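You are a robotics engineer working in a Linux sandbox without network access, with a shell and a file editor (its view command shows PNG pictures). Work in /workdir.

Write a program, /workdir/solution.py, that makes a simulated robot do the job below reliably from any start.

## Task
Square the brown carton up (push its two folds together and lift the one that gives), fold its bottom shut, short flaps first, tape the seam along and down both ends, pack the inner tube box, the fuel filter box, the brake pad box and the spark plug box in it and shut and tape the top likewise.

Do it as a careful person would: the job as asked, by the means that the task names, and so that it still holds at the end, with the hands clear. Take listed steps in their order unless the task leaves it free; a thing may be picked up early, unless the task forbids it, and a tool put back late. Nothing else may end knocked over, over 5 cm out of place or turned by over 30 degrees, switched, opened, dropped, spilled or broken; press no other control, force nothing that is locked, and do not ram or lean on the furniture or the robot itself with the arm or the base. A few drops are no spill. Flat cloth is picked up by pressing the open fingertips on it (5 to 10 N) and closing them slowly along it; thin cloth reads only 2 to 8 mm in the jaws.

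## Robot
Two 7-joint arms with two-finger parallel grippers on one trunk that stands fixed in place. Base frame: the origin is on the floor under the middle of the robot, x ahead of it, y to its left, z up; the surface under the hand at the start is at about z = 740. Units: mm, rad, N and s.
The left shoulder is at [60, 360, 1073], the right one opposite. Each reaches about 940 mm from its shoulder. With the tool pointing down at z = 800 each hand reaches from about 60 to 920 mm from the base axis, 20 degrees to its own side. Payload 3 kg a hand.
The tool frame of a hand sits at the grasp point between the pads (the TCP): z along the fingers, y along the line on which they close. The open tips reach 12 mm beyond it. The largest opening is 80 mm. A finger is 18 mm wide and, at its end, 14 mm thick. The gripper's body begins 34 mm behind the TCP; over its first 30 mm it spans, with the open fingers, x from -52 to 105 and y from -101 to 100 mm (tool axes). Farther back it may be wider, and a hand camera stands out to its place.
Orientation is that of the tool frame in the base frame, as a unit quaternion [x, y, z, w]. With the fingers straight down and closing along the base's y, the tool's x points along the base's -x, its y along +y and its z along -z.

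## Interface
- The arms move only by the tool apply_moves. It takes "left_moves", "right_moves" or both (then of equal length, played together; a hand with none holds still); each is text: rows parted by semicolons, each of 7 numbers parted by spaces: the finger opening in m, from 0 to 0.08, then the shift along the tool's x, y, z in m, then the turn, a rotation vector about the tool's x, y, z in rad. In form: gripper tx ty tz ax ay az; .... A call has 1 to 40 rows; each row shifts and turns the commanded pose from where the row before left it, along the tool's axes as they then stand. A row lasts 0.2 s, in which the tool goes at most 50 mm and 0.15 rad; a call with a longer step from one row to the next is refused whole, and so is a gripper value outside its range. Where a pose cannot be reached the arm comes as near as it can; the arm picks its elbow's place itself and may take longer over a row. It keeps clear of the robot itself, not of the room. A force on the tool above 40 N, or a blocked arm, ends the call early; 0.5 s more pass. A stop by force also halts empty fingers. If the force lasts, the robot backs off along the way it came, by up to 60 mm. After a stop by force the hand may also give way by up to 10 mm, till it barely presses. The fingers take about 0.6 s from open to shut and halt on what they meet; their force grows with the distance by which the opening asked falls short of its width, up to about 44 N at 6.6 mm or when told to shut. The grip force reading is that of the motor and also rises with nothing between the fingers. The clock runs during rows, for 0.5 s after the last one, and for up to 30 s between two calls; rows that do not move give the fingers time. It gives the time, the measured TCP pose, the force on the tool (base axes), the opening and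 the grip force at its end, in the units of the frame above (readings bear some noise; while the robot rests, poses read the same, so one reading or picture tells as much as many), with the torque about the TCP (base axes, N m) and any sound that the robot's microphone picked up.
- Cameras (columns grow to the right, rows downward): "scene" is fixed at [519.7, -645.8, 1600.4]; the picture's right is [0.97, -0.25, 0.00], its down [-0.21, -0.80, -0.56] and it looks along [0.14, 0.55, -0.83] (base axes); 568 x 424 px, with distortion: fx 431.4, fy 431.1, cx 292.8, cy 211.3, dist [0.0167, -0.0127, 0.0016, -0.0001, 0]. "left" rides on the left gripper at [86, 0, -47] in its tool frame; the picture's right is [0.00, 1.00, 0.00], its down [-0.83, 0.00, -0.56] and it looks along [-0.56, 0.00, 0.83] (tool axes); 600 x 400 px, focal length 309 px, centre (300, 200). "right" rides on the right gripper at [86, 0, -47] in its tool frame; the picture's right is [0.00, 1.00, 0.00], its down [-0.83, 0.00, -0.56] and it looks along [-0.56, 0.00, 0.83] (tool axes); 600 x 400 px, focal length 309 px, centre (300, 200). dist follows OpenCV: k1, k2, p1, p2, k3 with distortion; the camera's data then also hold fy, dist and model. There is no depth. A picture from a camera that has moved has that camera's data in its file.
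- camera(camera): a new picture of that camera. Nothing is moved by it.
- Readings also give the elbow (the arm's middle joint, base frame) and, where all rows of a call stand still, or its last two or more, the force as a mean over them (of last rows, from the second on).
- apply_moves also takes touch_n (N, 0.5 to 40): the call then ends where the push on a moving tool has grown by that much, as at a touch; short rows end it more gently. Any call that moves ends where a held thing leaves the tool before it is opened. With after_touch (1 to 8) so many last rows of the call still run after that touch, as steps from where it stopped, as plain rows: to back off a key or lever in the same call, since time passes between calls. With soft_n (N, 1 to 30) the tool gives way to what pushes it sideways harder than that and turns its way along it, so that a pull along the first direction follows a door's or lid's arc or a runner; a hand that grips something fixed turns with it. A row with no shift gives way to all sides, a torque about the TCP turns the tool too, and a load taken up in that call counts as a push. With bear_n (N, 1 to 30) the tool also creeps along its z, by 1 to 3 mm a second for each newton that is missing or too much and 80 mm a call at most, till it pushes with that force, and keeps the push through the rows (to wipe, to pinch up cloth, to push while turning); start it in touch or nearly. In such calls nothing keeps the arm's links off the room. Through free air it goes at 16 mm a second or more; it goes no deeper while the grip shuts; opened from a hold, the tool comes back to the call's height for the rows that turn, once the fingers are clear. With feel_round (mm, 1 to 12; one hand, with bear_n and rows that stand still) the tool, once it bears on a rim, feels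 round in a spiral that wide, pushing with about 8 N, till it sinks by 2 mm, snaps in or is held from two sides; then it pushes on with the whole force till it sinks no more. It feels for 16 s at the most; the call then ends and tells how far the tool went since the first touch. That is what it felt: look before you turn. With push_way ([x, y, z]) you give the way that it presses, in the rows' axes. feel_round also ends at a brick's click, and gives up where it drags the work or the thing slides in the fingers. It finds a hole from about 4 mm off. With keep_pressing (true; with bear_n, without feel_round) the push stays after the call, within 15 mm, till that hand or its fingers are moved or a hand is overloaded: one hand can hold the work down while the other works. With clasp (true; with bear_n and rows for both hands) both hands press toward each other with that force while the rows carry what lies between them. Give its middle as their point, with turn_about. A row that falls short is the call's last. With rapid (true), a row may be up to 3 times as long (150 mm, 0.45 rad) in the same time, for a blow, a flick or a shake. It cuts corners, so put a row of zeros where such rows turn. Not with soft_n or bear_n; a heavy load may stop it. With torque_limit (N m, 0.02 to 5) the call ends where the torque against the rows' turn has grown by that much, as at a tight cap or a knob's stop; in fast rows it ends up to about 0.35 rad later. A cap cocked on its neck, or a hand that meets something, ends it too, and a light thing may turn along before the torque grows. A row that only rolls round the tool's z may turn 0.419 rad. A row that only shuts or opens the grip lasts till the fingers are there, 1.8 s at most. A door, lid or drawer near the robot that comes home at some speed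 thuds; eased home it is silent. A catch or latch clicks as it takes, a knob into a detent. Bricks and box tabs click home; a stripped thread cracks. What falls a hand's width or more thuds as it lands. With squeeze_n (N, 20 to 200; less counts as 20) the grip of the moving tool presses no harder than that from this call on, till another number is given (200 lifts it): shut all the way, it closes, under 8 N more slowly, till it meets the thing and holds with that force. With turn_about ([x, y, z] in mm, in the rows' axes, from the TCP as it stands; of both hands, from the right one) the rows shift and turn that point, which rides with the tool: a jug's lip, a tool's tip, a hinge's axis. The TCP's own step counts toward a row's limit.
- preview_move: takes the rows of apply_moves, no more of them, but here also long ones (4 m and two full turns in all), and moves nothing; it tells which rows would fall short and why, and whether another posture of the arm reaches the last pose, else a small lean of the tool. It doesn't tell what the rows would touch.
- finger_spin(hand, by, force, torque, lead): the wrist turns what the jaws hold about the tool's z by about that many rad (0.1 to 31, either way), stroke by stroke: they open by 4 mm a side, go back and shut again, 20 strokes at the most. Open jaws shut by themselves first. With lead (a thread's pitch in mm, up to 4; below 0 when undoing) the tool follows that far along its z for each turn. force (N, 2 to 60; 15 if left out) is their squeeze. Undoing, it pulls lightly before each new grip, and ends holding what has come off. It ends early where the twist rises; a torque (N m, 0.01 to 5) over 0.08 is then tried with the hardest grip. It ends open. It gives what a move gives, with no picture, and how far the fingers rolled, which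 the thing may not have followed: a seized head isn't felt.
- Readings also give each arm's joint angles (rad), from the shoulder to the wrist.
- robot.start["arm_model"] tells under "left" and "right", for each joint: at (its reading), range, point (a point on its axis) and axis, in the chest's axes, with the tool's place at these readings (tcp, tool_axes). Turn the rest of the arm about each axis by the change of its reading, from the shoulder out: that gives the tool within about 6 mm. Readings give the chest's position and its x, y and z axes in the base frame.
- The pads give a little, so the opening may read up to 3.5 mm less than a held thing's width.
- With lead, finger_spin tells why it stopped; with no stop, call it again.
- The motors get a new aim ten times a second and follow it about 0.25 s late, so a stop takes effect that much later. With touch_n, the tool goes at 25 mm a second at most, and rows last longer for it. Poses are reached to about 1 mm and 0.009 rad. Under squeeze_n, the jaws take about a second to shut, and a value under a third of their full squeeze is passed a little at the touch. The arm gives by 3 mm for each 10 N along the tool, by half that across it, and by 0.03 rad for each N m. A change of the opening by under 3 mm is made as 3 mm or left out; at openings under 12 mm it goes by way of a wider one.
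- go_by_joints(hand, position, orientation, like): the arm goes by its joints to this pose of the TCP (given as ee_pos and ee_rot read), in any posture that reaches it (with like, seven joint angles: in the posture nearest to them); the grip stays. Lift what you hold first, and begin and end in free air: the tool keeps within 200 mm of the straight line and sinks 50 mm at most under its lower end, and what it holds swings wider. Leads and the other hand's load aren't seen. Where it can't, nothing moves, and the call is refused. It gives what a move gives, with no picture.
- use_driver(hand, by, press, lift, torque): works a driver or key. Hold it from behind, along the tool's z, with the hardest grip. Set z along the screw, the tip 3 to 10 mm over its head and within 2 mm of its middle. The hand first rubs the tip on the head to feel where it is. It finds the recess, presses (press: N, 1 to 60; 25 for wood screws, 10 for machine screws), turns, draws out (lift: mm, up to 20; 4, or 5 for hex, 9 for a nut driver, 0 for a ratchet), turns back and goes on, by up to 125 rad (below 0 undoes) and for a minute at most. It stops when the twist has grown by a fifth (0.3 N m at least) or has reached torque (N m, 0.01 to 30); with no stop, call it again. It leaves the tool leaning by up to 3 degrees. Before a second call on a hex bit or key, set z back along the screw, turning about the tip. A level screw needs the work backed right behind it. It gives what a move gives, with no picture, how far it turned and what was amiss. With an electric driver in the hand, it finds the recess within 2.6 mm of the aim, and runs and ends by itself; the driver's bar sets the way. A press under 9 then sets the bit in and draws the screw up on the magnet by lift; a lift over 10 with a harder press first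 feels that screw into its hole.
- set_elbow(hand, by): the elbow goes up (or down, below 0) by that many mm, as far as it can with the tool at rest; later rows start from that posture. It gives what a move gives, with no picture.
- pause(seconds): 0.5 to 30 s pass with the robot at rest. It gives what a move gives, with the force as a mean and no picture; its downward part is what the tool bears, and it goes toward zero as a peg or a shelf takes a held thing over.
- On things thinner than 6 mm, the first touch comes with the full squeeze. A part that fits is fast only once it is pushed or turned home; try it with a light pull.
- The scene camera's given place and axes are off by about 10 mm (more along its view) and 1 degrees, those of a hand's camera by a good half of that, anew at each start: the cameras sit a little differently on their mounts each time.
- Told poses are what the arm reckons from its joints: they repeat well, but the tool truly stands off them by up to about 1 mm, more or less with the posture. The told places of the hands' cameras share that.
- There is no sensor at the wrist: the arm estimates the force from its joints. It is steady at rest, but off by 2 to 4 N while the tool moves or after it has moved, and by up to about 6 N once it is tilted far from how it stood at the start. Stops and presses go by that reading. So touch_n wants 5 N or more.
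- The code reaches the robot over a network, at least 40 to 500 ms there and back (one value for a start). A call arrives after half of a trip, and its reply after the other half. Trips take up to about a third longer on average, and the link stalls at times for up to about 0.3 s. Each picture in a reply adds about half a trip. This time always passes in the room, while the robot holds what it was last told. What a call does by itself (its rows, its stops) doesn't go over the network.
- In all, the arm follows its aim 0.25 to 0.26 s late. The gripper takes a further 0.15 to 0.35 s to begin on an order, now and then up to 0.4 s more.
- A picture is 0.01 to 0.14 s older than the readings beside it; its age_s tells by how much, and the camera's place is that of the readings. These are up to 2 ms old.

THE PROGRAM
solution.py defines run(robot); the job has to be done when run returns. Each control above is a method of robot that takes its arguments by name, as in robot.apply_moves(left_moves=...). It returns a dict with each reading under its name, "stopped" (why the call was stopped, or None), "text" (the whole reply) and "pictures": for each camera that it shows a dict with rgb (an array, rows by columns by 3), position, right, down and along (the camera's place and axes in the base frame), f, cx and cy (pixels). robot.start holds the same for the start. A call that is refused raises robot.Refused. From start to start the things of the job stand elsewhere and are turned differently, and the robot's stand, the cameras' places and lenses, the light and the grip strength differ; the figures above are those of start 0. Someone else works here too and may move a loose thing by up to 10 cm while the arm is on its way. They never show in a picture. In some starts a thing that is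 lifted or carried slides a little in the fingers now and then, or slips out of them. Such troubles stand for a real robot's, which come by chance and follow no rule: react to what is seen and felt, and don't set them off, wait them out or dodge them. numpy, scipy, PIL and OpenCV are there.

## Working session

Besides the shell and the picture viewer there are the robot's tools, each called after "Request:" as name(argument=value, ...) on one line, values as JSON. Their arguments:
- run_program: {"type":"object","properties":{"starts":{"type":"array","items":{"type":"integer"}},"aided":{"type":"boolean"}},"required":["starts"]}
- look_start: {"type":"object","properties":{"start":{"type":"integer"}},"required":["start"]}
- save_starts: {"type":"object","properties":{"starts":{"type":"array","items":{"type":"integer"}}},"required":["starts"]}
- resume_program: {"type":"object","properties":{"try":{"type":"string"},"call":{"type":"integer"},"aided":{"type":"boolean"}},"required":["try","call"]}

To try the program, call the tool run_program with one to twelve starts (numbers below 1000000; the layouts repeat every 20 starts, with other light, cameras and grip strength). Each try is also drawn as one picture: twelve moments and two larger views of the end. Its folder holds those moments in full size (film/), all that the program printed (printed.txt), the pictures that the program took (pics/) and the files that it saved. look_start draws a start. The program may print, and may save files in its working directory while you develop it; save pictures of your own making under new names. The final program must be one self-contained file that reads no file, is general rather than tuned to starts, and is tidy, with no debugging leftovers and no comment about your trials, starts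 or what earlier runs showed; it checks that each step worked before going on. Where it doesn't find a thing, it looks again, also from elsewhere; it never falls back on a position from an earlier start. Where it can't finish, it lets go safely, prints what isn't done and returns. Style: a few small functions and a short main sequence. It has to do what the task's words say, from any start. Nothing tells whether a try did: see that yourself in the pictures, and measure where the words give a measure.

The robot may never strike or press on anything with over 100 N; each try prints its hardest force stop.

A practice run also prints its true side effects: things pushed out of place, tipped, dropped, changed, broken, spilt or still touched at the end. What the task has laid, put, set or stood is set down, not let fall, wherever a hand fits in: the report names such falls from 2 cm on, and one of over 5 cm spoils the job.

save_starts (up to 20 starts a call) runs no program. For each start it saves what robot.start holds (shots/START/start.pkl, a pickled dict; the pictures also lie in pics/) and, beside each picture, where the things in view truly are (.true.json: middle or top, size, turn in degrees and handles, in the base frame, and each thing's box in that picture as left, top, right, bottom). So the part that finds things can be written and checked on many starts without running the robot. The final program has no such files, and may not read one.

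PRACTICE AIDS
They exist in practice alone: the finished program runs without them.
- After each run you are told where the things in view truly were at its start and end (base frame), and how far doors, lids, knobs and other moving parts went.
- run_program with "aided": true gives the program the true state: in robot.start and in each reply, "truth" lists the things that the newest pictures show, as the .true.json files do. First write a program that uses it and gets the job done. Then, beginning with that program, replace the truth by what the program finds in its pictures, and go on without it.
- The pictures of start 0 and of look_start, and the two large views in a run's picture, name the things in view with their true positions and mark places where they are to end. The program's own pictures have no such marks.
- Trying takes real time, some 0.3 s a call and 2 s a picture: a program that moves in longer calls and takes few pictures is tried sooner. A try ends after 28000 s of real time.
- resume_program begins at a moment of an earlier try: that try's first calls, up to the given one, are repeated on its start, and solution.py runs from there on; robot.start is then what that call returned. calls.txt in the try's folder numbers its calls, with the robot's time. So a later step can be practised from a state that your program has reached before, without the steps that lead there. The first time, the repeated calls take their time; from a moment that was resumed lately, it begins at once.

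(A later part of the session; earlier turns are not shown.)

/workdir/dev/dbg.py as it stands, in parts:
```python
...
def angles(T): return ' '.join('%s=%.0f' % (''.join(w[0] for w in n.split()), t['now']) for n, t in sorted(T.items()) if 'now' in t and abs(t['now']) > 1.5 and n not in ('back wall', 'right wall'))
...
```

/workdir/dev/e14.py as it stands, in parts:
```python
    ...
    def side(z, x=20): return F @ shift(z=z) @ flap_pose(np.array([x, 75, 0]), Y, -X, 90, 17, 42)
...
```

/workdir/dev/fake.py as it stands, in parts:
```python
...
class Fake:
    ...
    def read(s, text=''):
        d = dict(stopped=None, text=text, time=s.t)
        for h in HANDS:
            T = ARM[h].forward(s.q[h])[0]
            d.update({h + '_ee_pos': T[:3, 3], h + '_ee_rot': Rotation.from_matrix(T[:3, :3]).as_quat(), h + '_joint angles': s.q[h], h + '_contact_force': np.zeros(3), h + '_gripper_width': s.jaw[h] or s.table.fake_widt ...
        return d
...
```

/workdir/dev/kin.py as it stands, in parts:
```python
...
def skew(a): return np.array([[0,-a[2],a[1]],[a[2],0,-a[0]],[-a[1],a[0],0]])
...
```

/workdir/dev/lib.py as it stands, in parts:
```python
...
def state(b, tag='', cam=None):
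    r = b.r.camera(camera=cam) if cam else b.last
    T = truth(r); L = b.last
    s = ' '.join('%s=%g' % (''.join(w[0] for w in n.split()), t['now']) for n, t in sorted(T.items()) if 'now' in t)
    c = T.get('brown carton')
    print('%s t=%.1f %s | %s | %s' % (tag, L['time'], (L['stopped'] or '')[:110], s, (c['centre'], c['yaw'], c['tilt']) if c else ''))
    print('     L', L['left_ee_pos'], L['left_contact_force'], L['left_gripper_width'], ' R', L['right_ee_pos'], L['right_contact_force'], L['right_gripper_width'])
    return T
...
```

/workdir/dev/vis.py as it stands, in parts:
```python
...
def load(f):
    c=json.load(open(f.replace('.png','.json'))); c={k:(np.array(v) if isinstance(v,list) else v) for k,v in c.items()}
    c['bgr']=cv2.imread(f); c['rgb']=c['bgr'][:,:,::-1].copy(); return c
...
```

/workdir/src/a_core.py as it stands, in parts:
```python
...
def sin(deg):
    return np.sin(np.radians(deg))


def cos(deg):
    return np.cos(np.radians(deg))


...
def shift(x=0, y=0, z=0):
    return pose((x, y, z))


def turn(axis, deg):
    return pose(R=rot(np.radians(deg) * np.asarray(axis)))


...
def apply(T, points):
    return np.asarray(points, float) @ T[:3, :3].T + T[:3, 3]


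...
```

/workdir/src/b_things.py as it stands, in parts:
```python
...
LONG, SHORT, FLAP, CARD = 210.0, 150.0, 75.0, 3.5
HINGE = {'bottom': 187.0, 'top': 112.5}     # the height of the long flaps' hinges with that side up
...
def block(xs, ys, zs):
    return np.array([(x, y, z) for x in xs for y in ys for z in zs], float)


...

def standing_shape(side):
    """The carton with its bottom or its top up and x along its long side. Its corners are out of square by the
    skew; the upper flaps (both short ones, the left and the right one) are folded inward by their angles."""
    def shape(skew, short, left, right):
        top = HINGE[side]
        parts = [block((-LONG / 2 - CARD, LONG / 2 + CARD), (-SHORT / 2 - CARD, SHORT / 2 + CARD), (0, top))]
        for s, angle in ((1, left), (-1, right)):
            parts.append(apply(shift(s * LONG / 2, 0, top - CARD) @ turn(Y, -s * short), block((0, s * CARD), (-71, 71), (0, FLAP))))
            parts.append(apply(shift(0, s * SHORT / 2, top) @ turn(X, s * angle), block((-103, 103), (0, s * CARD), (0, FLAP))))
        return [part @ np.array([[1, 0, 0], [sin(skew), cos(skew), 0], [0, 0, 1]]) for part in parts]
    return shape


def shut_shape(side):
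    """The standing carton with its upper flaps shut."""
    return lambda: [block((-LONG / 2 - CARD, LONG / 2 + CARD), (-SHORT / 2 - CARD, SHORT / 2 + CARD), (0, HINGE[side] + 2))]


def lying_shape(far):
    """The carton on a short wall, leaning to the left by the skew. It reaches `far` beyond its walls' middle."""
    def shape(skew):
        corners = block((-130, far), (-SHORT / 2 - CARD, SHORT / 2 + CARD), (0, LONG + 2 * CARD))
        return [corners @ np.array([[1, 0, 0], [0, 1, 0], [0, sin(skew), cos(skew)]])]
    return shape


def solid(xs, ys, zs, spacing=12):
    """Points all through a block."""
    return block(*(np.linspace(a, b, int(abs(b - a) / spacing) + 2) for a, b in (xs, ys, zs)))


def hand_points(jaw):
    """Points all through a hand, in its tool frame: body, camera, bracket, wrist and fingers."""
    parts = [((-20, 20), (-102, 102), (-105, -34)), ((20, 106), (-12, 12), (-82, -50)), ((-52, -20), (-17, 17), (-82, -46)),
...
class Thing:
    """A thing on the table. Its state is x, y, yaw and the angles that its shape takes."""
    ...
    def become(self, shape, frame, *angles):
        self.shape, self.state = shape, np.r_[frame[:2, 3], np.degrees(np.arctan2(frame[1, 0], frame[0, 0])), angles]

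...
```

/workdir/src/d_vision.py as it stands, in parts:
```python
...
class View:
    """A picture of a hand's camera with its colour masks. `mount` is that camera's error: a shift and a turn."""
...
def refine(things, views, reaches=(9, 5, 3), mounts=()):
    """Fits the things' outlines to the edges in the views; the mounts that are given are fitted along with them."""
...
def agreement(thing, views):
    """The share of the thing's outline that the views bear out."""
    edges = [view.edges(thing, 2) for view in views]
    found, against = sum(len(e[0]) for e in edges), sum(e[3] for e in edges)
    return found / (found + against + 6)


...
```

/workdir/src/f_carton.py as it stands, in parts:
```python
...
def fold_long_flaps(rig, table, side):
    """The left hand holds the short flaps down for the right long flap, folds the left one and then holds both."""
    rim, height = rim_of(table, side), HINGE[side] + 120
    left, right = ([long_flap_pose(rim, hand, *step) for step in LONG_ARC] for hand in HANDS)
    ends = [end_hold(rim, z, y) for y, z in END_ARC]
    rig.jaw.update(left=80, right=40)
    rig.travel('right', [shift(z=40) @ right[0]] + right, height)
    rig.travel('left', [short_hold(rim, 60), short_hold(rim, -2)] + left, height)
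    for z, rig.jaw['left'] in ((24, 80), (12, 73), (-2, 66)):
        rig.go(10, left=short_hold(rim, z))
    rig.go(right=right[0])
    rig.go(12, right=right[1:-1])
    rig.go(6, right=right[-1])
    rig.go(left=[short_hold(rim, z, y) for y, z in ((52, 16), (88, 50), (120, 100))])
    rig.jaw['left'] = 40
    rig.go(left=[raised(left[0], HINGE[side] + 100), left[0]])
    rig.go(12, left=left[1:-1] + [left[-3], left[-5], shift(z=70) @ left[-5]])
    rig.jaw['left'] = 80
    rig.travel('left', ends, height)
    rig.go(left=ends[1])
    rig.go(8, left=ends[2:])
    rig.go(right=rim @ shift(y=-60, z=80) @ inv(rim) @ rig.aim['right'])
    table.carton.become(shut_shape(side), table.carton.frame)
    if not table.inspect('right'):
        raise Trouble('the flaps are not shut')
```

Request:
resume_program(try="067_start38", call=109, aided=true)

```text
start 38: the program ran to its end; ended at 230 s after 22 calls; force stops 0; side effects: pc carton back bottom is still touched; pc carton front bottom is still touched; pc gun is still touched; picture: runs/071_start38/film.png
truly, at the start (base frame, mm): brown carton middle [615.0, -247.0, 742.0], turned -108.0 degrees; inner tube box middle [657.0, -48.0, 762.0], turned 0.0 degrees; brown carton inside top [568.0, -231.0, 818.0], turned -108.0 degrees; fuel filter box middle [575.0, 87.0, 760.0], turned -90.0 degrees; brake pad box middle [457.0, 29.0, 751.0], turned -13.0 degrees; spark plug box middle [536.0, -63.0, 753.0], turned -166.0 degrees; brown carton back bottom flap middle [479.0, -360.0, 751.0], turned to 0.0 degrees (shut 90.0, open 0.0); brown carton back wall middle [568.0, -389.0, 751.0], turned to 178.0 degrees (shut 90.0, open 0.0); brown carton right bottom flap middle [473.0, -390.0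, 744.0], turned to -0.0 degrees (shut 90.0, open 0.0); brown carton back top flap middle [657.0, -418.0, 751.0], turned to 0.0 degrees (shut 90.0, open 0.0); brown carton front bottom flap middle [526.0, -217.0, 742.0], turned to 0.0 degrees (shut 90.0, open 0.0); brown carton left bottom flap middle [539.0, -190.0, 748.0], turned to 0.0 degrees (shut 90.0, open 0.0); brown carton left wall middle [624.0, -218.0, 748.0], turned to 2.0 degrees (shut 90.0, open 0.0); blue tape gun middle [602.0, -592.0, 769.0], turned -2.0 degrees; brown carton front top flap middle [704.0, -276.0, 742.0], turned to 0.0 degrees (shut 90.0, open 0.0); brown carton left top flap middle [710.0, -246.0, 748.0], turned to 0.0 degrees (shut 90.0, open 0.0)
truly, at the end (base frame, mm): brown carton middle [482.0, -165.0, 871.0], turned -155.0 degrees; inner tube box middle [657.0, -48.0, 762.0], turned 0.0 degrees; brown carton inside top [514.0, -235.0, 921.0], turned -155.0 degrees; fuel filter box middle [575.0, 87.0, 760.0], turned -90.0 degrees; brake pad box middle [457.0, 29.0, 751.0], turned -13.0 degrees; spark plug box middle [536.0, -63.0, 753.0], turned -166.0 degrees; brown carton right bottom flap middle [449.0, -266.0, 923.0], turned to 89.7 degrees (shut 90.0, open 0.0); blue tape gun middle [740.0, -272.0, 1072.0], turned -4.0 degrees; brown carton back bottom flap middle [524.0, -272.0, 927.0], turned to 90.0 degrees (shut 90.0, open 0.0); brown carton right wall middle [414.0, -281.0, 871.0], turned to 87.4 degrees (shut 90.0, open 0.0); brown carton front bottom flap middle [498.0, -200.0, 927.0], turned to 90.0 degrees (shut 90.0, open 0.0); brown carton back wall middle [540.0, -307.0, 871.0], turned to 92.6 degrees (shut 90.0, open 0.0); brown carton left bottom flap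 middle [572.0, -206.0, 923.0], turned to 89.7 degrees (shut 90.0, open 0.0); brown carton right top flap middle [413.0, -280.0, 782.0], turned to 0.0 degrees (shut 90.0, open 0.0); brown carton left wall middle [608.0, -192.0, 871.0], turned to 87.4 degrees (shut 90.0, open 0.0); brown carton front top flap middle [481.0, -164.0, 778.0], turned to -0.8 degrees (shut 90.0, open 0.0)
truly, parts that move: brown carton back bottom flap turns from 90 (shut) to 0 (open) degrees: 0 at the start, 0 to 90 on the way, 90 at the end; brown carton back wall turns from 90 (shut) to 0 (open) degrees: 178 at the start, 92.6 to 178 on the way, 92.6 at the end; brown carton right bottom flap turns from 90 (shut) to 0 (open) degrees: -0 at the start, -0 to 89.7 on the way, 89.7 at the end; brown carton back top flap turns from 90 (shut) to 0 (open) degrees: 0 at the start, 0 to 0 on the way, 0 at the end; brown carton front bottom flap turns from 90 (shut) to 0 (open) degrees: 0 at the start, 0 to 90 on the way, 90 at the end; brown carton left bottom flap turns from 90 (shut) to 0 (open) degrees: 0 at the start, 0 to 89.7 on the way, 89.7 at the end; brown carton left wall turns from 90 (shut) to 0 (open) degrees: 2 at the start, 2 to 87.4 on the way, 87.4 at the end; brown carton front top flap turns from 90 (shut) to 0 (open) degrees: 0 at the start, -0.8 to 0 on the way, -0.8 at the end
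150 -58 4[12.2 12.  -7. ] tw -0.9 piv -0.7 c[ 0.3  0.5 30. ] w22.0 [ 0.3 -2.8 -5. ] 90 90 -1 [ 7.5 73.7]  
150 0 0[ 16.7   9.9 -10. ] tw -0.5 piv -0.2 c[-0.2  0.9 29.9] w22.0 [-0.7 -4.  -5.1] 90 90 -1 [ 7.5 73.7]  
150 0 20[11.2 14.6  7. ] tw -1.0 piv 0.0 c[ 0.8  0.6 29.5] w22.0 [-0.  -3.6 -4.8] 90 90 -1 [ 7.5 73.7]  
150 0 30[19.9 23.8 -6. ] tw -0.5 piv -0.3 c[ 0.4  0.6 29.7] w22.0 [-1.  -3.8 -4.1] 90 90 -1 [ 7.5 73.7]  
150 0 40[14.2 21.   3. ] tw -0.4 piv -0.1 c[ 0.5  1.  29.8] w22.0 [-0.4 -2.7 -5.9] 90 90 -1 [ 7.5 73.7]  
150 0 50[ 9.2 24.4  6. ] tw -0.4 piv -0.0 c[ 0.2  0.6 29.6] w22.0 [-1.4 -4.  -4.6] 90 90 -1 [ 7.5 73.7]  
150 0 60[ 9.4 32.  18. ] tw -0.6 piv -0.5 c[ 0.3  0.3 30. ] w22.0 [-0.2 -4.2 -4.9] 90 90 -1 [ 7.5 73.7]  
150 0 70[ 8.7 40.1 11. ] tw -0.8 piv -0.2 c[ 0.4  0.2 29.6] w22.0 [-0.4 -2.8 -4.8] 90 90 -1 [ 7.5 73.7]  hh73
150 0 80[-3.  43.3 18. ] tw -0.4 piv -0.6 c[ 0.1  0.8 29.9] w22.0 [-0.1 -4.3 -4.4] 90 90 -1 [ 7.5 73.7]  hh61
150 0 50[10.  26.2  2. ] tw -0.4 piv -0.2 c[-0.1  0.8 30. ] w22.0 [-0.5 -4.2 -4.9] 90 90 -1 [ 7.5 73.7]  
150 0 0[24.6 17.2 10. ] tw -0.6 piv -0.5 c[ 0.   0.8 30.1] w22.0 [ 0.5 -2.7 -6.1] 90 90 -1 [ 7.5 73.7]
```

View /workdir/v/a.png

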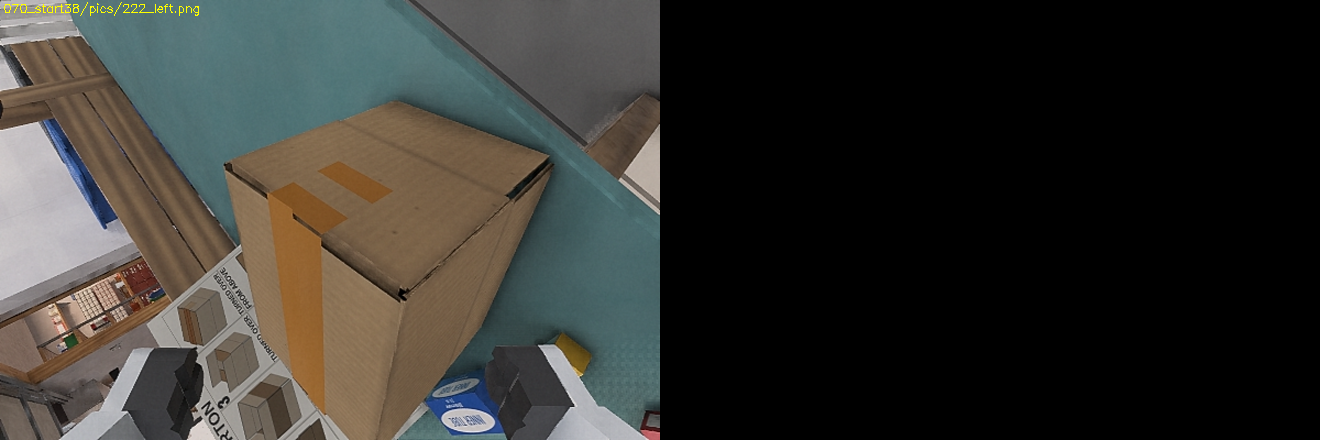

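```bash
cd /workdir && python3 - <<'EOF'
p='src/b_things.py'; s=open(p).read()
a=s.index('def standing_shape'); b=s.index('def lying_shape')
s=s[:a]+'''def shut_shape(side):
    """The carton with its bottom or its top up and shut, and x along its long side. Its corners are out of square by the skew."""
    def shape(skew, *flaps):
        walls = block((-LONG / 2 - CARD, LONG / 2 + CARD), (-SHORT / 2 - CARD, SHORT / 2 + CARD), (0, HINGE[side] + 1))
        return [part @ np.array([[1, 0, 0], [sin(skew), cos(skew), 0], [0, 0, 1]]) for part in (walls, *flaps)]
    return shape


def open_shape(side):
    """The same with the upper flaps (both short ones, the left and the right one) folded inward by their angles."""
    def shape(skew, short, left, right):
        flaps = []
        for s, angle in ((1, left), (-1, right)):
            flaps.append(apply(shift(s * LONG / 2, 0, HINGE[side] - CARD) @ turn(Y, -s * short), block((0, s * CARD), (-71, 71), (0, FLAP))))
            flaps.append(apply(shift(0, s * SHORT / 2, HINGE[side]) @ turn(X, s * angle), block((-103, 103), (0, s * CARD), (0, FLAP))))
        return shut_shape(side)(skew, *flaps)
    return shape


'''+s[b:]
open(p,'w').write(s)
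p='src/f_carton.py'; s=open(p).read()
s=s.replace("    table.carton.become(shut_shape(side), table.carton.frame)\n", "    table.carton.become(shut_shape(side), table.carton.frame, table.carton.state[3])\n")
open(p,'w').write(s)
EOF
sed -i 's/standing_shape/open_shape/g' dev/*.py
cat > dev/t8.py <<'EOF'
exec(open('/workdir/dev/t1.py').read().split('if __name__')[0])
import json
from PIL import Image
d = pickle.load(open('/workdir/runs/066_start38/snap_28.pkl', 'rb'))
def view(f, h):
    j = json.load(open(f + '.json')); j['rgb'] = np.array(Image.open(f + '.png').convert('RGB')); return View(j, d['mounts'][h])
print(json.load(open('/workdir/runs/067_start38/pics/129_right.json')))
v = view('/workdir/runs/067_start38/pics/129_right', 'right')
for sk in (3.1, 0, 6):
    t = Thing('carton', 'brown', shut_shape('bottom'), 504.2, -242.5, 22.8, sk); refine([t], [v], (14, 8, 4, 3)); print(t.state, agreement(t, [v]))
EOF
python3 dev/t8.py
```

```text
{'position': [619.7, -565.4, 1055.9], 'right': [-0.9384, -0.3455, -0.0001], 'down': [-0.2312, 0.6276, 0.7435], 'along': [-0.2568, 0.6977, -0.6688], 'f': 308.9, 'cx': 300.0, 'cy': 200.0, 'age_s': 0.035}
[ 492.79 -242.97   24.83  -11.62] 0.9316239316239316
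[ 491.31 -244.03   24.87  -12.92] 0.9316239316239316
[ 491.45 -243.9    24.85  -12.78] 0.9401709401709402
```

```bash
cd /workdir; ls; wc -l src/*.py dev/*.py; cat build.sh last.sh; cat src/a_core.py
```

```text
__pycache__
build.sh
dev
last.sh
mont.py
old
pics
runs
shots
solution.py
src
start0
v
   276 src/a_core.py
    95 src/b_things.py
   110 src/c_poses.py
   202 src/d_vision.py
   165 src/e_table.py
   143 src/f_carton.py
    28 src/g_tape.py
    90 dev/dbg.py
    21 dev/e1.py
    26 dev/e10.py
    52 dev/e11.py
    25 dev/e12.py
    37 dev/e13.py
    39 dev/e14.py
    14 dev/e15.py
    28 dev/e16.py
    21 dev/e17.py
     8 dev/e18.py
     6 dev/e19.py
    20 dev/e2.py
    12 dev/e3.py
    38 dev/e4.py
    24 dev/e5.py
    13 dev/e6.py
    36 dev/e7.py
    27 dev/e8.py
     6 dev/e9.py
    60 dev/fake.py
    31 dev/k1.py
    22 dev/k2.py
    12 dev/k3.py
    15 dev/k4.py
    18 dev/k5.py
    16 dev/k6.py
    25 dev/k7.py
    53 dev/kin.py
    15 dev/lay.py
    98 dev/lib.py
    24 dev/m1.py
    10 dev/m2.py
    10 dev/m3.py
    21 dev/off.py
    38 dev/t1.py
     8 dev/t2.py
    34 dev/t3.py
    27 dev/t4.py
    10 dev/t5.py
    22 dev/t6.py
     8 dev/t7.py
    10 dev/t8.py
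     8 dev/v1.py
    28 dev/v2.py
     7 dev/v3.py
    10 dev/v4.py
     6 dev/v5.py
    33 dev/v6.py
    13 dev/v7.py
    27 dev/vis.py
  2281 total
#!/bin/bash
# build.sh [experiment [snapshot.pkl]]: solution.py = src/*.py (+ dev/dbg.py + BLOB + experiment)
cd /workdir
if [ -n "$1" ]; then cat src/*.py dev/dbg.py > solution.py
  if [ -n "$2" ]; then python3 -c "import base64,zlib,sys; print('BLOB = %r' % base64.b64encode(zlib.compress(open('$2','rb').read())))" >> solution.py; fi
  cat dev/$1.py >> solution.py
else cat src/*.py > solution.py; fi
python3 -m py_compile solution.py
#!/bin/bash
R=$(ls -d /workdir/runs/* | tail -1); echo $R; cut -c1-${W:-260} $R/printed.txt
"""Squares a flat carton up, tapes its bottom, packs four boxes and tapes its top.

Lengths are in mm, angles in degrees (joints in rad), poses are 4 x 4 matrices in the base frame.
"""
import cv2
import numpy as np
from scipy.optimize import least_squares
from scipy.spatial import cKDTree
from scipy.spatial.transform import Rotation

HANDS = ('left', 'right')
SIDE = {'left': 1, 'right': -1}
X, Y, Z = np.eye(3)
TABLE = 740.0


class Trouble(Exception):
    """A step has not worked."""


# ---------------------------------------------------------------- geometry

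def unit(v):
    return np.asarray(v, float) / np.linalg.norm(v)


def sin(deg):
    return np.sin(np.radians(deg))


def cos(deg):
    return np.cos(np.radians(deg))


def rot(vec):
    return cv2.Rodrigues(np.array(vec, float))[0]


def rotvec(R):
    return cv2.Rodrigues(np.ascontiguousarray(R))[0].ravel()


def pose(p=(0, 0, 0), R=np.eye(3)):
    T = np.eye(4)
    T[:3, :3], T[:3, 3] = R, p
    return T


def shift(x=0, y=0, z=0):
    return pose((x, y, z))


def turn(axis, deg):
    return pose(R=rot(np.radians(deg) * np.asarray(axis)))


def inv(T):
    return pose(-T[:3, :3].T @ T[:3, 3], T[:3, :3].T)


def apply(T, points):
    return np.asarray(points, float) @ T[:3, :3].T + T[:3, 3]


def tool(point, along, camera_side, at=(0, 0, 0)):
    """The tool pose that has its point `at` on `point`, with the fingers `along` a direction."""
    z = unit(along)
    x = unit(camera_side - z * (z @ camera_side))
    R = np.column_stack([x, np.cross(z, x), z])
    return pose(np.asarray(point, float) - R @ at, R)


def between(A, B, s):
    R = A[:3, :3] @ rot(s * rotvec(A[:3, :3].T @ B[:3, :3]))
    return pose(A[:3, 3] + s * (B[:3, 3] - A[:3, 3]), R)


def gap(A, B):
    """The distance (mm) and the angle (rad) between two poses."""
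    return np.linalg.norm(A[:3, 3] - B[:3, 3]), np.linalg.norm(rotvec(A[:3, :3].T @ B[:3, :3]))


def raised(T, height):
    return shift(z=max(0, TABLE + height - T[2, 3])) @ T


def together(steps):
    """Both hands' paths from a list of their poses."""
    return {h: [step[h] for step in steps] for h in HANDS}


# ---------------------------------------------------------------- the arms

class Arm:
    """A model of one arm that follows a path as the real one does (damped least squares)."""

    def __init__(self, start, hand):
        model, chest = start['arm_model'][hand], np.array(start['chest position'])
        self.side, self.at = SIDE[hand], np.array(model['at'])
        self.low, self.high = np.array(model['range']).T
        self.points = np.array(model['point']) + chest
        self.axes = np.array([unit(a) for a in model['axis']])
        self.cross = np.array([np.cross(np.eye(3), a) for a in self.axes])
        self.tcp = pose(np.array(model['tcp']) + chest, rot(rotvec(np.array(model['tool_axes']).T)))

    def forward(self, q):
        """The tool's pose and each joint's point and axis."""
        d = (q - self.at)[:, None, None]
        T = np.tile(np.eye(4), (7, 1, 1))
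        T[:, :3, :3] += np.sin(d) * self.cross + (1 - np.cos(d)) * self.cross @ self.cross
        T[:, :3, 3] = self.points - np.einsum('nij,nj->ni', T[:, :3, :3], self.points)
        for i in range(1, 7):
            T[i] = T[i - 1] @ T[i]
        points = np.einsum('nij,nj->ni', T[:, :3, :3], self.points) + T[:, :3, 3]
        return T[6] @ self.tcp, points, np.einsum('nij,nj->ni', T[:, :3, :3], self.axes)

    def solve(self, goal, q, rounds=40, weight=1.0):
        """Joint angles near q for a pose, or None. With weight 0 only the position counts."""
        for _ in range(rounds):
            T, points, axes = self.forward(q)
            miss = np.r_[(goal[:3, 3] - T[:3, 3]) / 300, weight * rotvec(goal[:3, :3] @ T[:3, :3].T)]
            if np.abs(miss).max() < 1e-3:
                return q
            arm = (T[:3, 3] - points) / 300
            J = np.vstack([(axes[:, [1, 2, 0]] * arm[:, [2, 0, 1]] - axes[:, [2, 0, 1]] * arm[:, [1, 2, 0]]).T, weight * axes.T])
            step = J.T @ np.linalg.solve(J @ J.T + 1e-3 * np.eye(6), miss)
            free = (q + step > self.low) & (q + step < self.high)
            if not free.all():
                J = J * free
                step = J.T @ np.linalg.solve(J @ J.T + 1e-3 * np.eye(6), miss)
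            q = np.clip(q + step * 0.4 / max(0.4, np.abs(step).max()), self.low, self.high)
        return None

    def ease(self, q):
        """How far (about in rad) a posture is from joint limits, the table and the trunk."""
        points = self.forward(q)[1]
        elbow, wrist = points[3], points[5]
        return min((q - self.low).min(), (self.high - q).min(), q[3] - 0.6, (elbow[2] - 950) / 250,
                   (self.side * elbow[1] - 60) / 250, (wrist[2] - 850) / 100)

    def follow(self, q, path):
        """The least ease on a path that begins in the posture q (below 0: not all is reached), and the last posture."""
        A, least = self.forward(q)[0], self.ease(q)
        for B in path:
            mm, rad = gap(A, B)
            count = int(max(mm / 60, rad / 0.25)) + 1
            for k in range(1, count + 1):
                q = self.solve(between(A, B, k / count), q, 10)
                if q is None:
                    return -9.0, None
                least = min(least, self.ease(q))
            A = B
        return least, q

    def best_posture(self, path, q, tries=40):
        """The posture in which to begin a path, preferring those near q, and its ease."""
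        rng = np.random.default_rng(0)
        seeds = [q] + list(rng.uniform([-1.2, -0.3, -1.2, 1, -2, 0.2, -3.6], [1.2, 1.2, 1.2, 2.8, 2, 2.5, 2], (tries, 7)))
        found, best = [], (-np.inf, None, -9.0)
        for seed in seeds:
            new = self.solve(path[0], seed)
            if new is not None and all(np.abs(new - old).max() > 0.25 for old in found):
                found.append(new)
                ease = self.follow(new, path[1:])[0]
                score = min(ease, 0.5) - 0.04 * np.abs(new - q).sum()
                if score > best[0]:
                    best = score, new, ease
        return best[1:]

    def above(self, T, height):
        """The pose over T at some height, drawn towards the shoulder as far as the arm's reach asks."""
        T = raised(T, height)
        while True:
            wrist = apply(inv(T), self.points[1]) + 210 * Z
            if np.hypot(np.hypot(*wrist[:2]) - 88, wrist[2]) < 690:
                return T
            T = pose(10 * unit((self.points[1] - T[:3, 3]) * (1, 1, 0))) @ T


class Rig:
    """The robot, with the poses and openings that its hands were last told."""

    def __init__(self, robot):
        self.robot, self.now = robot, robot.start
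        self.arm = {h: Arm(robot.start, h) for h in HANDS}
        self.aim = {h: self.pose(h) for h in HANDS}
        self.jaw = {h: min(80.0, self.width(h)) for h in HANDS}

    def pose(self, hand):
        return pose(self.now[hand + '_ee_pos'], Rotation.from_quat(self.now[hand + '_ee_rot']).as_matrix())

    def joints(self, hand):
        return np.array(self.now[hand + '_joint angles'])

    def force(self, hand):
        return np.array(self.now[hand + '_contact_force'])

    def width(self, hand):
        return self.now[hand + '_gripper_width']

    def rows(self, hand, path):
        rows = []
        for A, B in zip([self.aim[hand]] + path, path):
            D = inv(A) @ B
            rows.append(' '.join('%.6f' % v for v in (self.jaw[hand] / 1000, *D[:3, 3] / 1000, *rotvec(D[:3, :3]))))
        return '; '.join(rows)

    def move(self, step=35, swing=0.13, rest=0, options=None, **paths):
        """Moves one hand or both in step through their poses. Tells whether the move was cut short."""
        paths = {h: list(p) if np.ndim(p) == 3 else [p] for h, p in paths.items()}
        fine = {h: [self.aim[h]] for h in paths}
        for goals in zip(*paths.values()):
            legs = {h: (fine[h][-1], goal) for h, goal in zip(paths, goals)}
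            count = int(max(max(mm / step, rad / swing) for mm, rad in (gap(*leg) for leg in legs.values()))) + 1
            for h, leg in legs.items():
                fine[h] += [between(*leg, k / count) for k in range(1, count + 1)]
        fine = {h: p[1:] + p[-1:] * rest for h, p in fine.items()}
        for first in range(0, len(next(iter(fine.values()))), 40):
            part = {h: p[first:first + 40] for h, p in fine.items()}
            self.now = self.robot.apply_moves(**{h + '_moves': self.rows(h, p) for h, p in part.items()}, **(options or {}))
            cut = self.now['stopped'] or 'out of reach' in self.now['text']
            for h, p in part.items():
                self.aim[h] = self.pose(h) if cut else p[-1]
            if cut:
                return True
        return False

    def go(self, *args, **paths):
        """A move that nothing should cut short."""
        if self.move(*args, **paths):
            raise Trouble(self.now['stopped'] or 'a pose is out of reach')

    def grip(self, squeeze=None, **openings):
        self.jaw.update(openings)
        self.move(options=squeeze and {'squeeze_n': squeeze}, **{h: self.aim[h] for h in openings})

    def hop(self, hand, T, q):
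        self.now = self.robot.go_by_joints(hand=hand, position=T[:3, 3].tolist(), like=q.tolist(),
                                           orientation=Rotation.from_matrix(T[:3, :3]).as_quat().tolist())
        self.aim[hand] = self.pose(hand)

    def swing_to(self, hand, T, q, depth=0):
        """Goes by the joints to the pose T in the posture q, halving the way where the arm refuses."""
        try:
            return self.hop(hand, T, q)
        except self.robot.Refused:
            if depth == 3:
                raise Trouble('the %s arm finds no way' % hand)
        arm = self.arm[hand]
        half = (self.joints(hand) + q) / 2
        level = arm.solve(between(self.aim[hand], T, 0.5), half, weight=0.0)
        half = half if level is None else level
        self.swing_to(hand, arm.forward(half)[0], half, depth + 1)
        self.swing_to(hand, T, q, depth + 1)

    def travel(self, hand, path, height):
        """Goes by way of a safe height to the path's first pose, in a posture that suits all of the path."""
        arm = self.arm[hand]
        self.aim[hand] = self.pose(hand)
        up, over = arm.above(self.aim[hand], height), arm.above(path[0], height)
        ease = arm.follow(self.joints(hand), [up, over] + path)[0]
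        q, best = (None, -9) if ease > 0.3 else arm.best_posture([over] + path, self.joints(hand))
        if max(ease, best) < 0:
            raise Trouble('the %s arm does not reach' % hand)
        if ease > min(best - 0.1, 0.3):
            self.go(48, **{hand: [up, over, path[0]]})
        else:
            self.move(48, **{hand: up})
            self.swing_to(hand, over, q)
            self.go(48, **{hand: path[0]})

    def bring(self, paths, height, jaw):
        """Both hands travel to the start of their paths."""
        self.jaw.update(left=jaw, right=jaw)
        for hand in HANDS:
            self.travel(hand, paths[hand], height)
```

```bash
cd /workdir; cat src/b_things.py src/c_poses.py
```

```text
# ---------------------------------------------------------------- the things
# A shape is a list of convex parts, each given by its corners. Its frame lies on the table.

LONG, SHORT, FLAP, CARD = 210.0, 150.0, 75.0, 3.5
HINGE = {'bottom': 187.0, 'top': 112.5}     # the height of the long flaps' hinges with that side up
BOXES = {'inner tube box': ('blue', (105, 50, 44)), 'fuel filter box': ('green', (75, 42, 40)),
         'brake pad box': ('red', (80, 52, 22)), 'spark plug box': ('yellow', (88, 28, 26))}


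def block(xs, ys, zs):
    return np.array([(x, y, z) for x in xs for y in ys for z in zs], float)


def drum(x, y, radius, zs):
    return np.array([(x + radius * cos(a), y + radius * sin(a), z) for a in range(0, 360, 15) for z in zs])


def box_shape(length, width, height):
    return lambda: [block((-length / 2, length / 2), (-width / 2, width / 2), (0, height))]


def gun_shape():
    """The tape gun on its side, with x from the handle to the roller."""
    return [block((-152.5, -23), (-28.3, -6.3), (16, 41)), drum(36.5, 9.2, 54, (4.5, 53)), drum(141, -50, 12, (2.5, 54))]


def flat_shape():
    """The flat carton, with its frame on the crease that rests on the table and y towards the left fold."""
    return [block((-131, 131), (0, 207), (0, CARD)), block((-131, 131), (-148, 60), (9, 12.7)), block((-128.5, 128.5), (60, 207), (5, 9))]


def shut_shape(side):
    """The carton with its bottom or its top up and shut, and x along its long side. Its corners are out of square by the skew."""
    def shape(skew, *flaps):
        walls = block((-LONG / 2 - CARD, LONG / 2 + CARD), (-SHORT / 2 - CARD, SHORT / 2 + CARD), (0, HINGE[side] + 1))
        return [part @ np.array([[1, 0, 0], [sin(skew), cos(skew), 0], [0, 0, 1]]) for part in (walls, *flaps)]
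    return shape


def open_shape(side):
    """The same with the upper flaps (both short ones, the left and the right one) folded inward by their angles."""
    def shape(skew, short, left, right):
        flaps = []
        for s, angle in ((1, left), (-1, right)):
            flaps.append(apply(shift(s * LONG / 2, 0, HINGE[side] - CARD) @ turn(Y, -s * short), block((0, s * CARD), (-71, 71), (0, FLAP))))
            flaps.append(apply(shift(0, s * SHORT / 2, HINGE[side]) @ turn(X, s * angle), block((-103, 103), (0, s * CARD), (0, FLAP))))
        return shut_shape(side)(skew, *flaps)
    return shape


def lying_shape(far):
    """The carton on a short wall, leaning to the left by the skew. It reaches `far` beyond its walls' middle."""
    def shape(skew):
        corners = block((-130, far), (-SHORT / 2 - CARD, SHORT / 2 + CARD), (0, LONG + 2 * CARD))
        return [corners @ np.array([[1, 0, 0], [0, 1, 0], [0, sin(skew), cos(skew)]])]
    return shape


def solid(xs, ys, zs, spacing=12):
    """Points all through a block."""
    return block(*(np.linspace(a, b, int(abs(b - a) / spacing) + 2) for a, b in (xs, ys, zs)))


def hand_points(jaw):
    """Points all through a hand, in its tool frame: body, camera, bracket, wrist and fingers."""
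    parts = [((-20, 20), (-102, 102), (-105, -34)), ((20, 106), (-12, 12), (-82, -50)), ((-52, -20), (-17, 17), (-82, -46)),
             ((-45, 45), (-45, 45), (-260, -105), 20)]
    for s in (1, -1):
        parts += [((-9, 9), (s * jaw / 2, s * (jaw / 2 + 14)), (-10, 12), 7), ((-10, 10), (s * jaw / 2, s * (jaw / 2 + 25)), (-34, -12), 7)]
    return np.vstack([solid(*part) for part in parts])


class Thing:
    """A thing on the table. Its state is x, y, yaw and the angles that its shape takes."""

    def __init__(self, name, colour, shape, *state):
        self.name, self.colour, self.shape, self.state = name, colour, shape, np.array(state, float)

    @property
    def frame(self):
        return place(*self.state[:3])

    def become(self, shape, frame, *angles):
        self.shape, self.state = shape, np.r_[frame[:2, 3], np.degrees(np.arctan2(frame[1, 0], frame[0, 0])), angles]

    def parts(self, state=None):
        state = self.state if state is None else state
        T = place(*state[:3])
        return [apply(T, part) for part in self.shape(*state[3:])]


def place(x, y, yaw):
    return pose((x, y, TABLE)) @ turn(Z, yaw)


# ---------------------------------------------------------------- hand poses on the carton
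# `rim` is the standing carton's frame at the height of its long flaps' hinges.

# A quarter turn away from the robot: the middle's height before and after, the spot to hold, the hands' lean and slope.
FLIPS = {'stand': (108.5, 130.5, (0, 45), -58, 14), 'tip': (130.5, 108.5, (-30, 20), -58, 0), 'right': (108.5, 59, (-38, 55), -75, 14)}

# A finger's way round a flap: the flap's angle, the distance from the hinge and the finger's outward lean.
SHORT_ARC = ((-12, 58, 3), (0, 58, 3), (20, 56, 5), (40, 52, 9), (60, 48, 12), (90, 42, 15), (130, 42, 13), (90, 42, 15), (55, 48, 12))
LONG_ARC = ((-66, 92, 30), (-72, 64, 30), (-56, 58, 30), (-35, 58, 25), (-15, 58, 20), (0, 58, 20), (20, 56, 20), (40, 52, 25),
            (60, 48, 30), (75, 46, 30), (88, 46, 30))
END_ARC = ((40, 100), (40, 42), (22, 35), (7, 21), (2, 10), (0, 0), (0, -9))      # the y and z of end_hold


def lifted(poses, mm):
    return {h: shift(z=mm) @ T for h, T in poses.items()}


def station(spot, hand):
    """A pose beside the work spot in which the hand's camera sees all of the carton."""
    out = SIDE[hand] * spot[:3, 1]
    return tool(spot[:3, 3] + 250 * out + 290 * Z, -Z * cos(14) - out * sin(14), out)


def drag_poses(edge, z):
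    """Both hands with their fingertips on top of the flat carton."""
    return {'left': edge @ tool((0, 165, z), -Z * cos(15) - Y * sin(15), Y, at=(-9, 0, 12)),
            'right': edge @ tool((0, -80, z), -Z, -Y, at=(0, 0, 12))}


def fold_poses(edge, left, right, leans=(0, 0), press=0.0):
    """Both hands with the sides of their fingers on the two folds. `edge` is the frame of the crease that rests
    on the table; the long wall rises from it to the left by the angle `left`, the short one by `right`."""
    skin = CARD * sin((left + right) / 2) - press
    folds = (0, LONG * cos(left) + skin, 5 + LONG * sin(left)), (0, -SHORT * cos(right) - skin, 6 + SHORT * sin(right))
    return {h: edge @ tool(fold, (0, -SIDE[h] * sin(lean), -cos(lean)), SIDE[h] * Y, at=(-9, 0, 8))
            for h, fold, lean in zip(HANDS, folds, leans)}


def opening_stages(edge, spot):
    """The carton opens past square, so that its creases set, on its way to the spot, and lies down there on a
    short wall. Each stage holds the arguments of fold_poses."""
    last = spot @ shift(y=SHORT / 2 + 1)
    stages = [(between(edge, last, (1 - cos(a)) / (1 - cos(66.5))), a, a, [np.clip(0.8 * a - 12, 0, 32)] * 2, max(0, 180 * cos(a) - 165))
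              for a in (6, 10, 15, 22, 30, 37, 45, 52, 60, 64, 66.5)]
    return stages + [(last, left, right, (32, lean), 0) for left, right, lean in ((60, 55, 32), (62, 36, 28), (65, 24, 20), (68, 16, 20))]


def flip_poses(flip, here, there, angle, lift, squeeze):
    """Both hands with their fingertips on the long walls, `angle` degrees into a quarter turn from here to there."""
    before, after, (x, z), lean, slope = FLIPS[flip]
    middle = between(here, there, angle / 90) @ shift(z=before * cos(angle) + after * sin(angle) + lift) @ turn(Y, angle)
    top = X * sin(lean) + Z * cos(lean)
    return {h: middle @ tool((x, s * (SHORT / 2 + CARD - squeeze), z), -s * Y * cos(slope) - top * sin(slope), top, at=(9, 0, 12))
            for h, s in SIDE.items()}


def flip_way(flip, here, there):
    return [flip_poses(flip, here, there, angle, 12, 4) for angle in range(0, 91, 10)] + [flip_poses(flip, here, there, 90, 1, 4)]


def flap_pose(hinge, out, camera_side, angle, radius, lean, finger=0.0, aside=0):
    """A fingertip (at the tool's y = `finger`) on the outside of a flap that is folded by `angle`."""
    along, face = Z * cos(angle) - out * sin(angle), out * cos(angle) + Z * sin(angle)
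    T = tool(hinge + radius * along, -Z * cos(lean) - out * sin(lean) - aside, camera_side, at=(0, finger, 5))
    return pose(face * (CARD + np.abs(face @ T[:3, :3]) @ (9, 7, 7))) @ T


def short_flap_poses(rim, *arc):
    """The left hand's inner finger on the far short flap and the right one's on the near one."""
    return {h: rim @ flap_pose(s * X * LONG / 2 - Z * CARD, s * X, s * (Y * cos(10) + X * sin(10)), *arc, finger=-47, aside=0.45 * s * Y)
            for h, s in SIDE.items()}


def long_flap_pose(rim, hand, *arc):
    s = SIDE[hand]
    return rim @ flap_pose(np.array([18 - 28 * s, s * SHORT / 2, 0]), s * Y, s * Y, *arc)


def short_hold(rim, z, y=48):
    """The left hand with a finger on each short flap, clear of the right long flap's way."""
    return rim @ tool((0, y, z), -Z, Y, at=(0, 0, 12))


def end_hold(rim, z, y=0):
    """The left hand with a finger on each long flap, at their near end."""
    return rim @ shift(-62, y, CARD + z) @ turn(Z, -35) @ turn(Y, -25) @ tool((0, 0, 0), -Z, -X, at=(9, 0, 12))


def side_hold(rim, z):
    """The left hand with a finger on the left long flap, clear of the tape's way."""
    return rim @ shift(z=z) @ flap_pose(np.array([20, SHORT / 2, 0]), Y, -X, 90, 17, 42, finger=-47)


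def spread_poses(rim, angle):
    """Both hands on the insides of the long flaps, which are bent outward by `angle`."""
    lean = 15 if angle < 30 else 5
    return {h: rim @ tool((0, s * (SHORT / 2 + 58 * sin(angle)), 58 * cos(angle)), -Z * cos(lean) - s * Y * sin(lean), s * Y, at=(9, 0, 12))
            for h, s in SIDE.items()}


# The gun is held tilted, so that its handle's end rests against the hand's camera and its weight cannot turn it.
GUN_GRIP = shift(-42, -17, 27) @ turn(Y, -17) @ tool((0, 0, 0), -Z, -X)
ROLLER = np.array([141.5, -48, 29])


def roller_pose(rim, x, z, lean):
    """The right hand with the gun's roller at (x, z) across the seam and the handle leaning towards the robot."""
    return rim @ shift(x, 0, z) @ turn(Y, -lean) @ pose(R=np.column_stack([-Z, X, -Y])) @ pose(-ROLLER) @ GUN_GRIP
```

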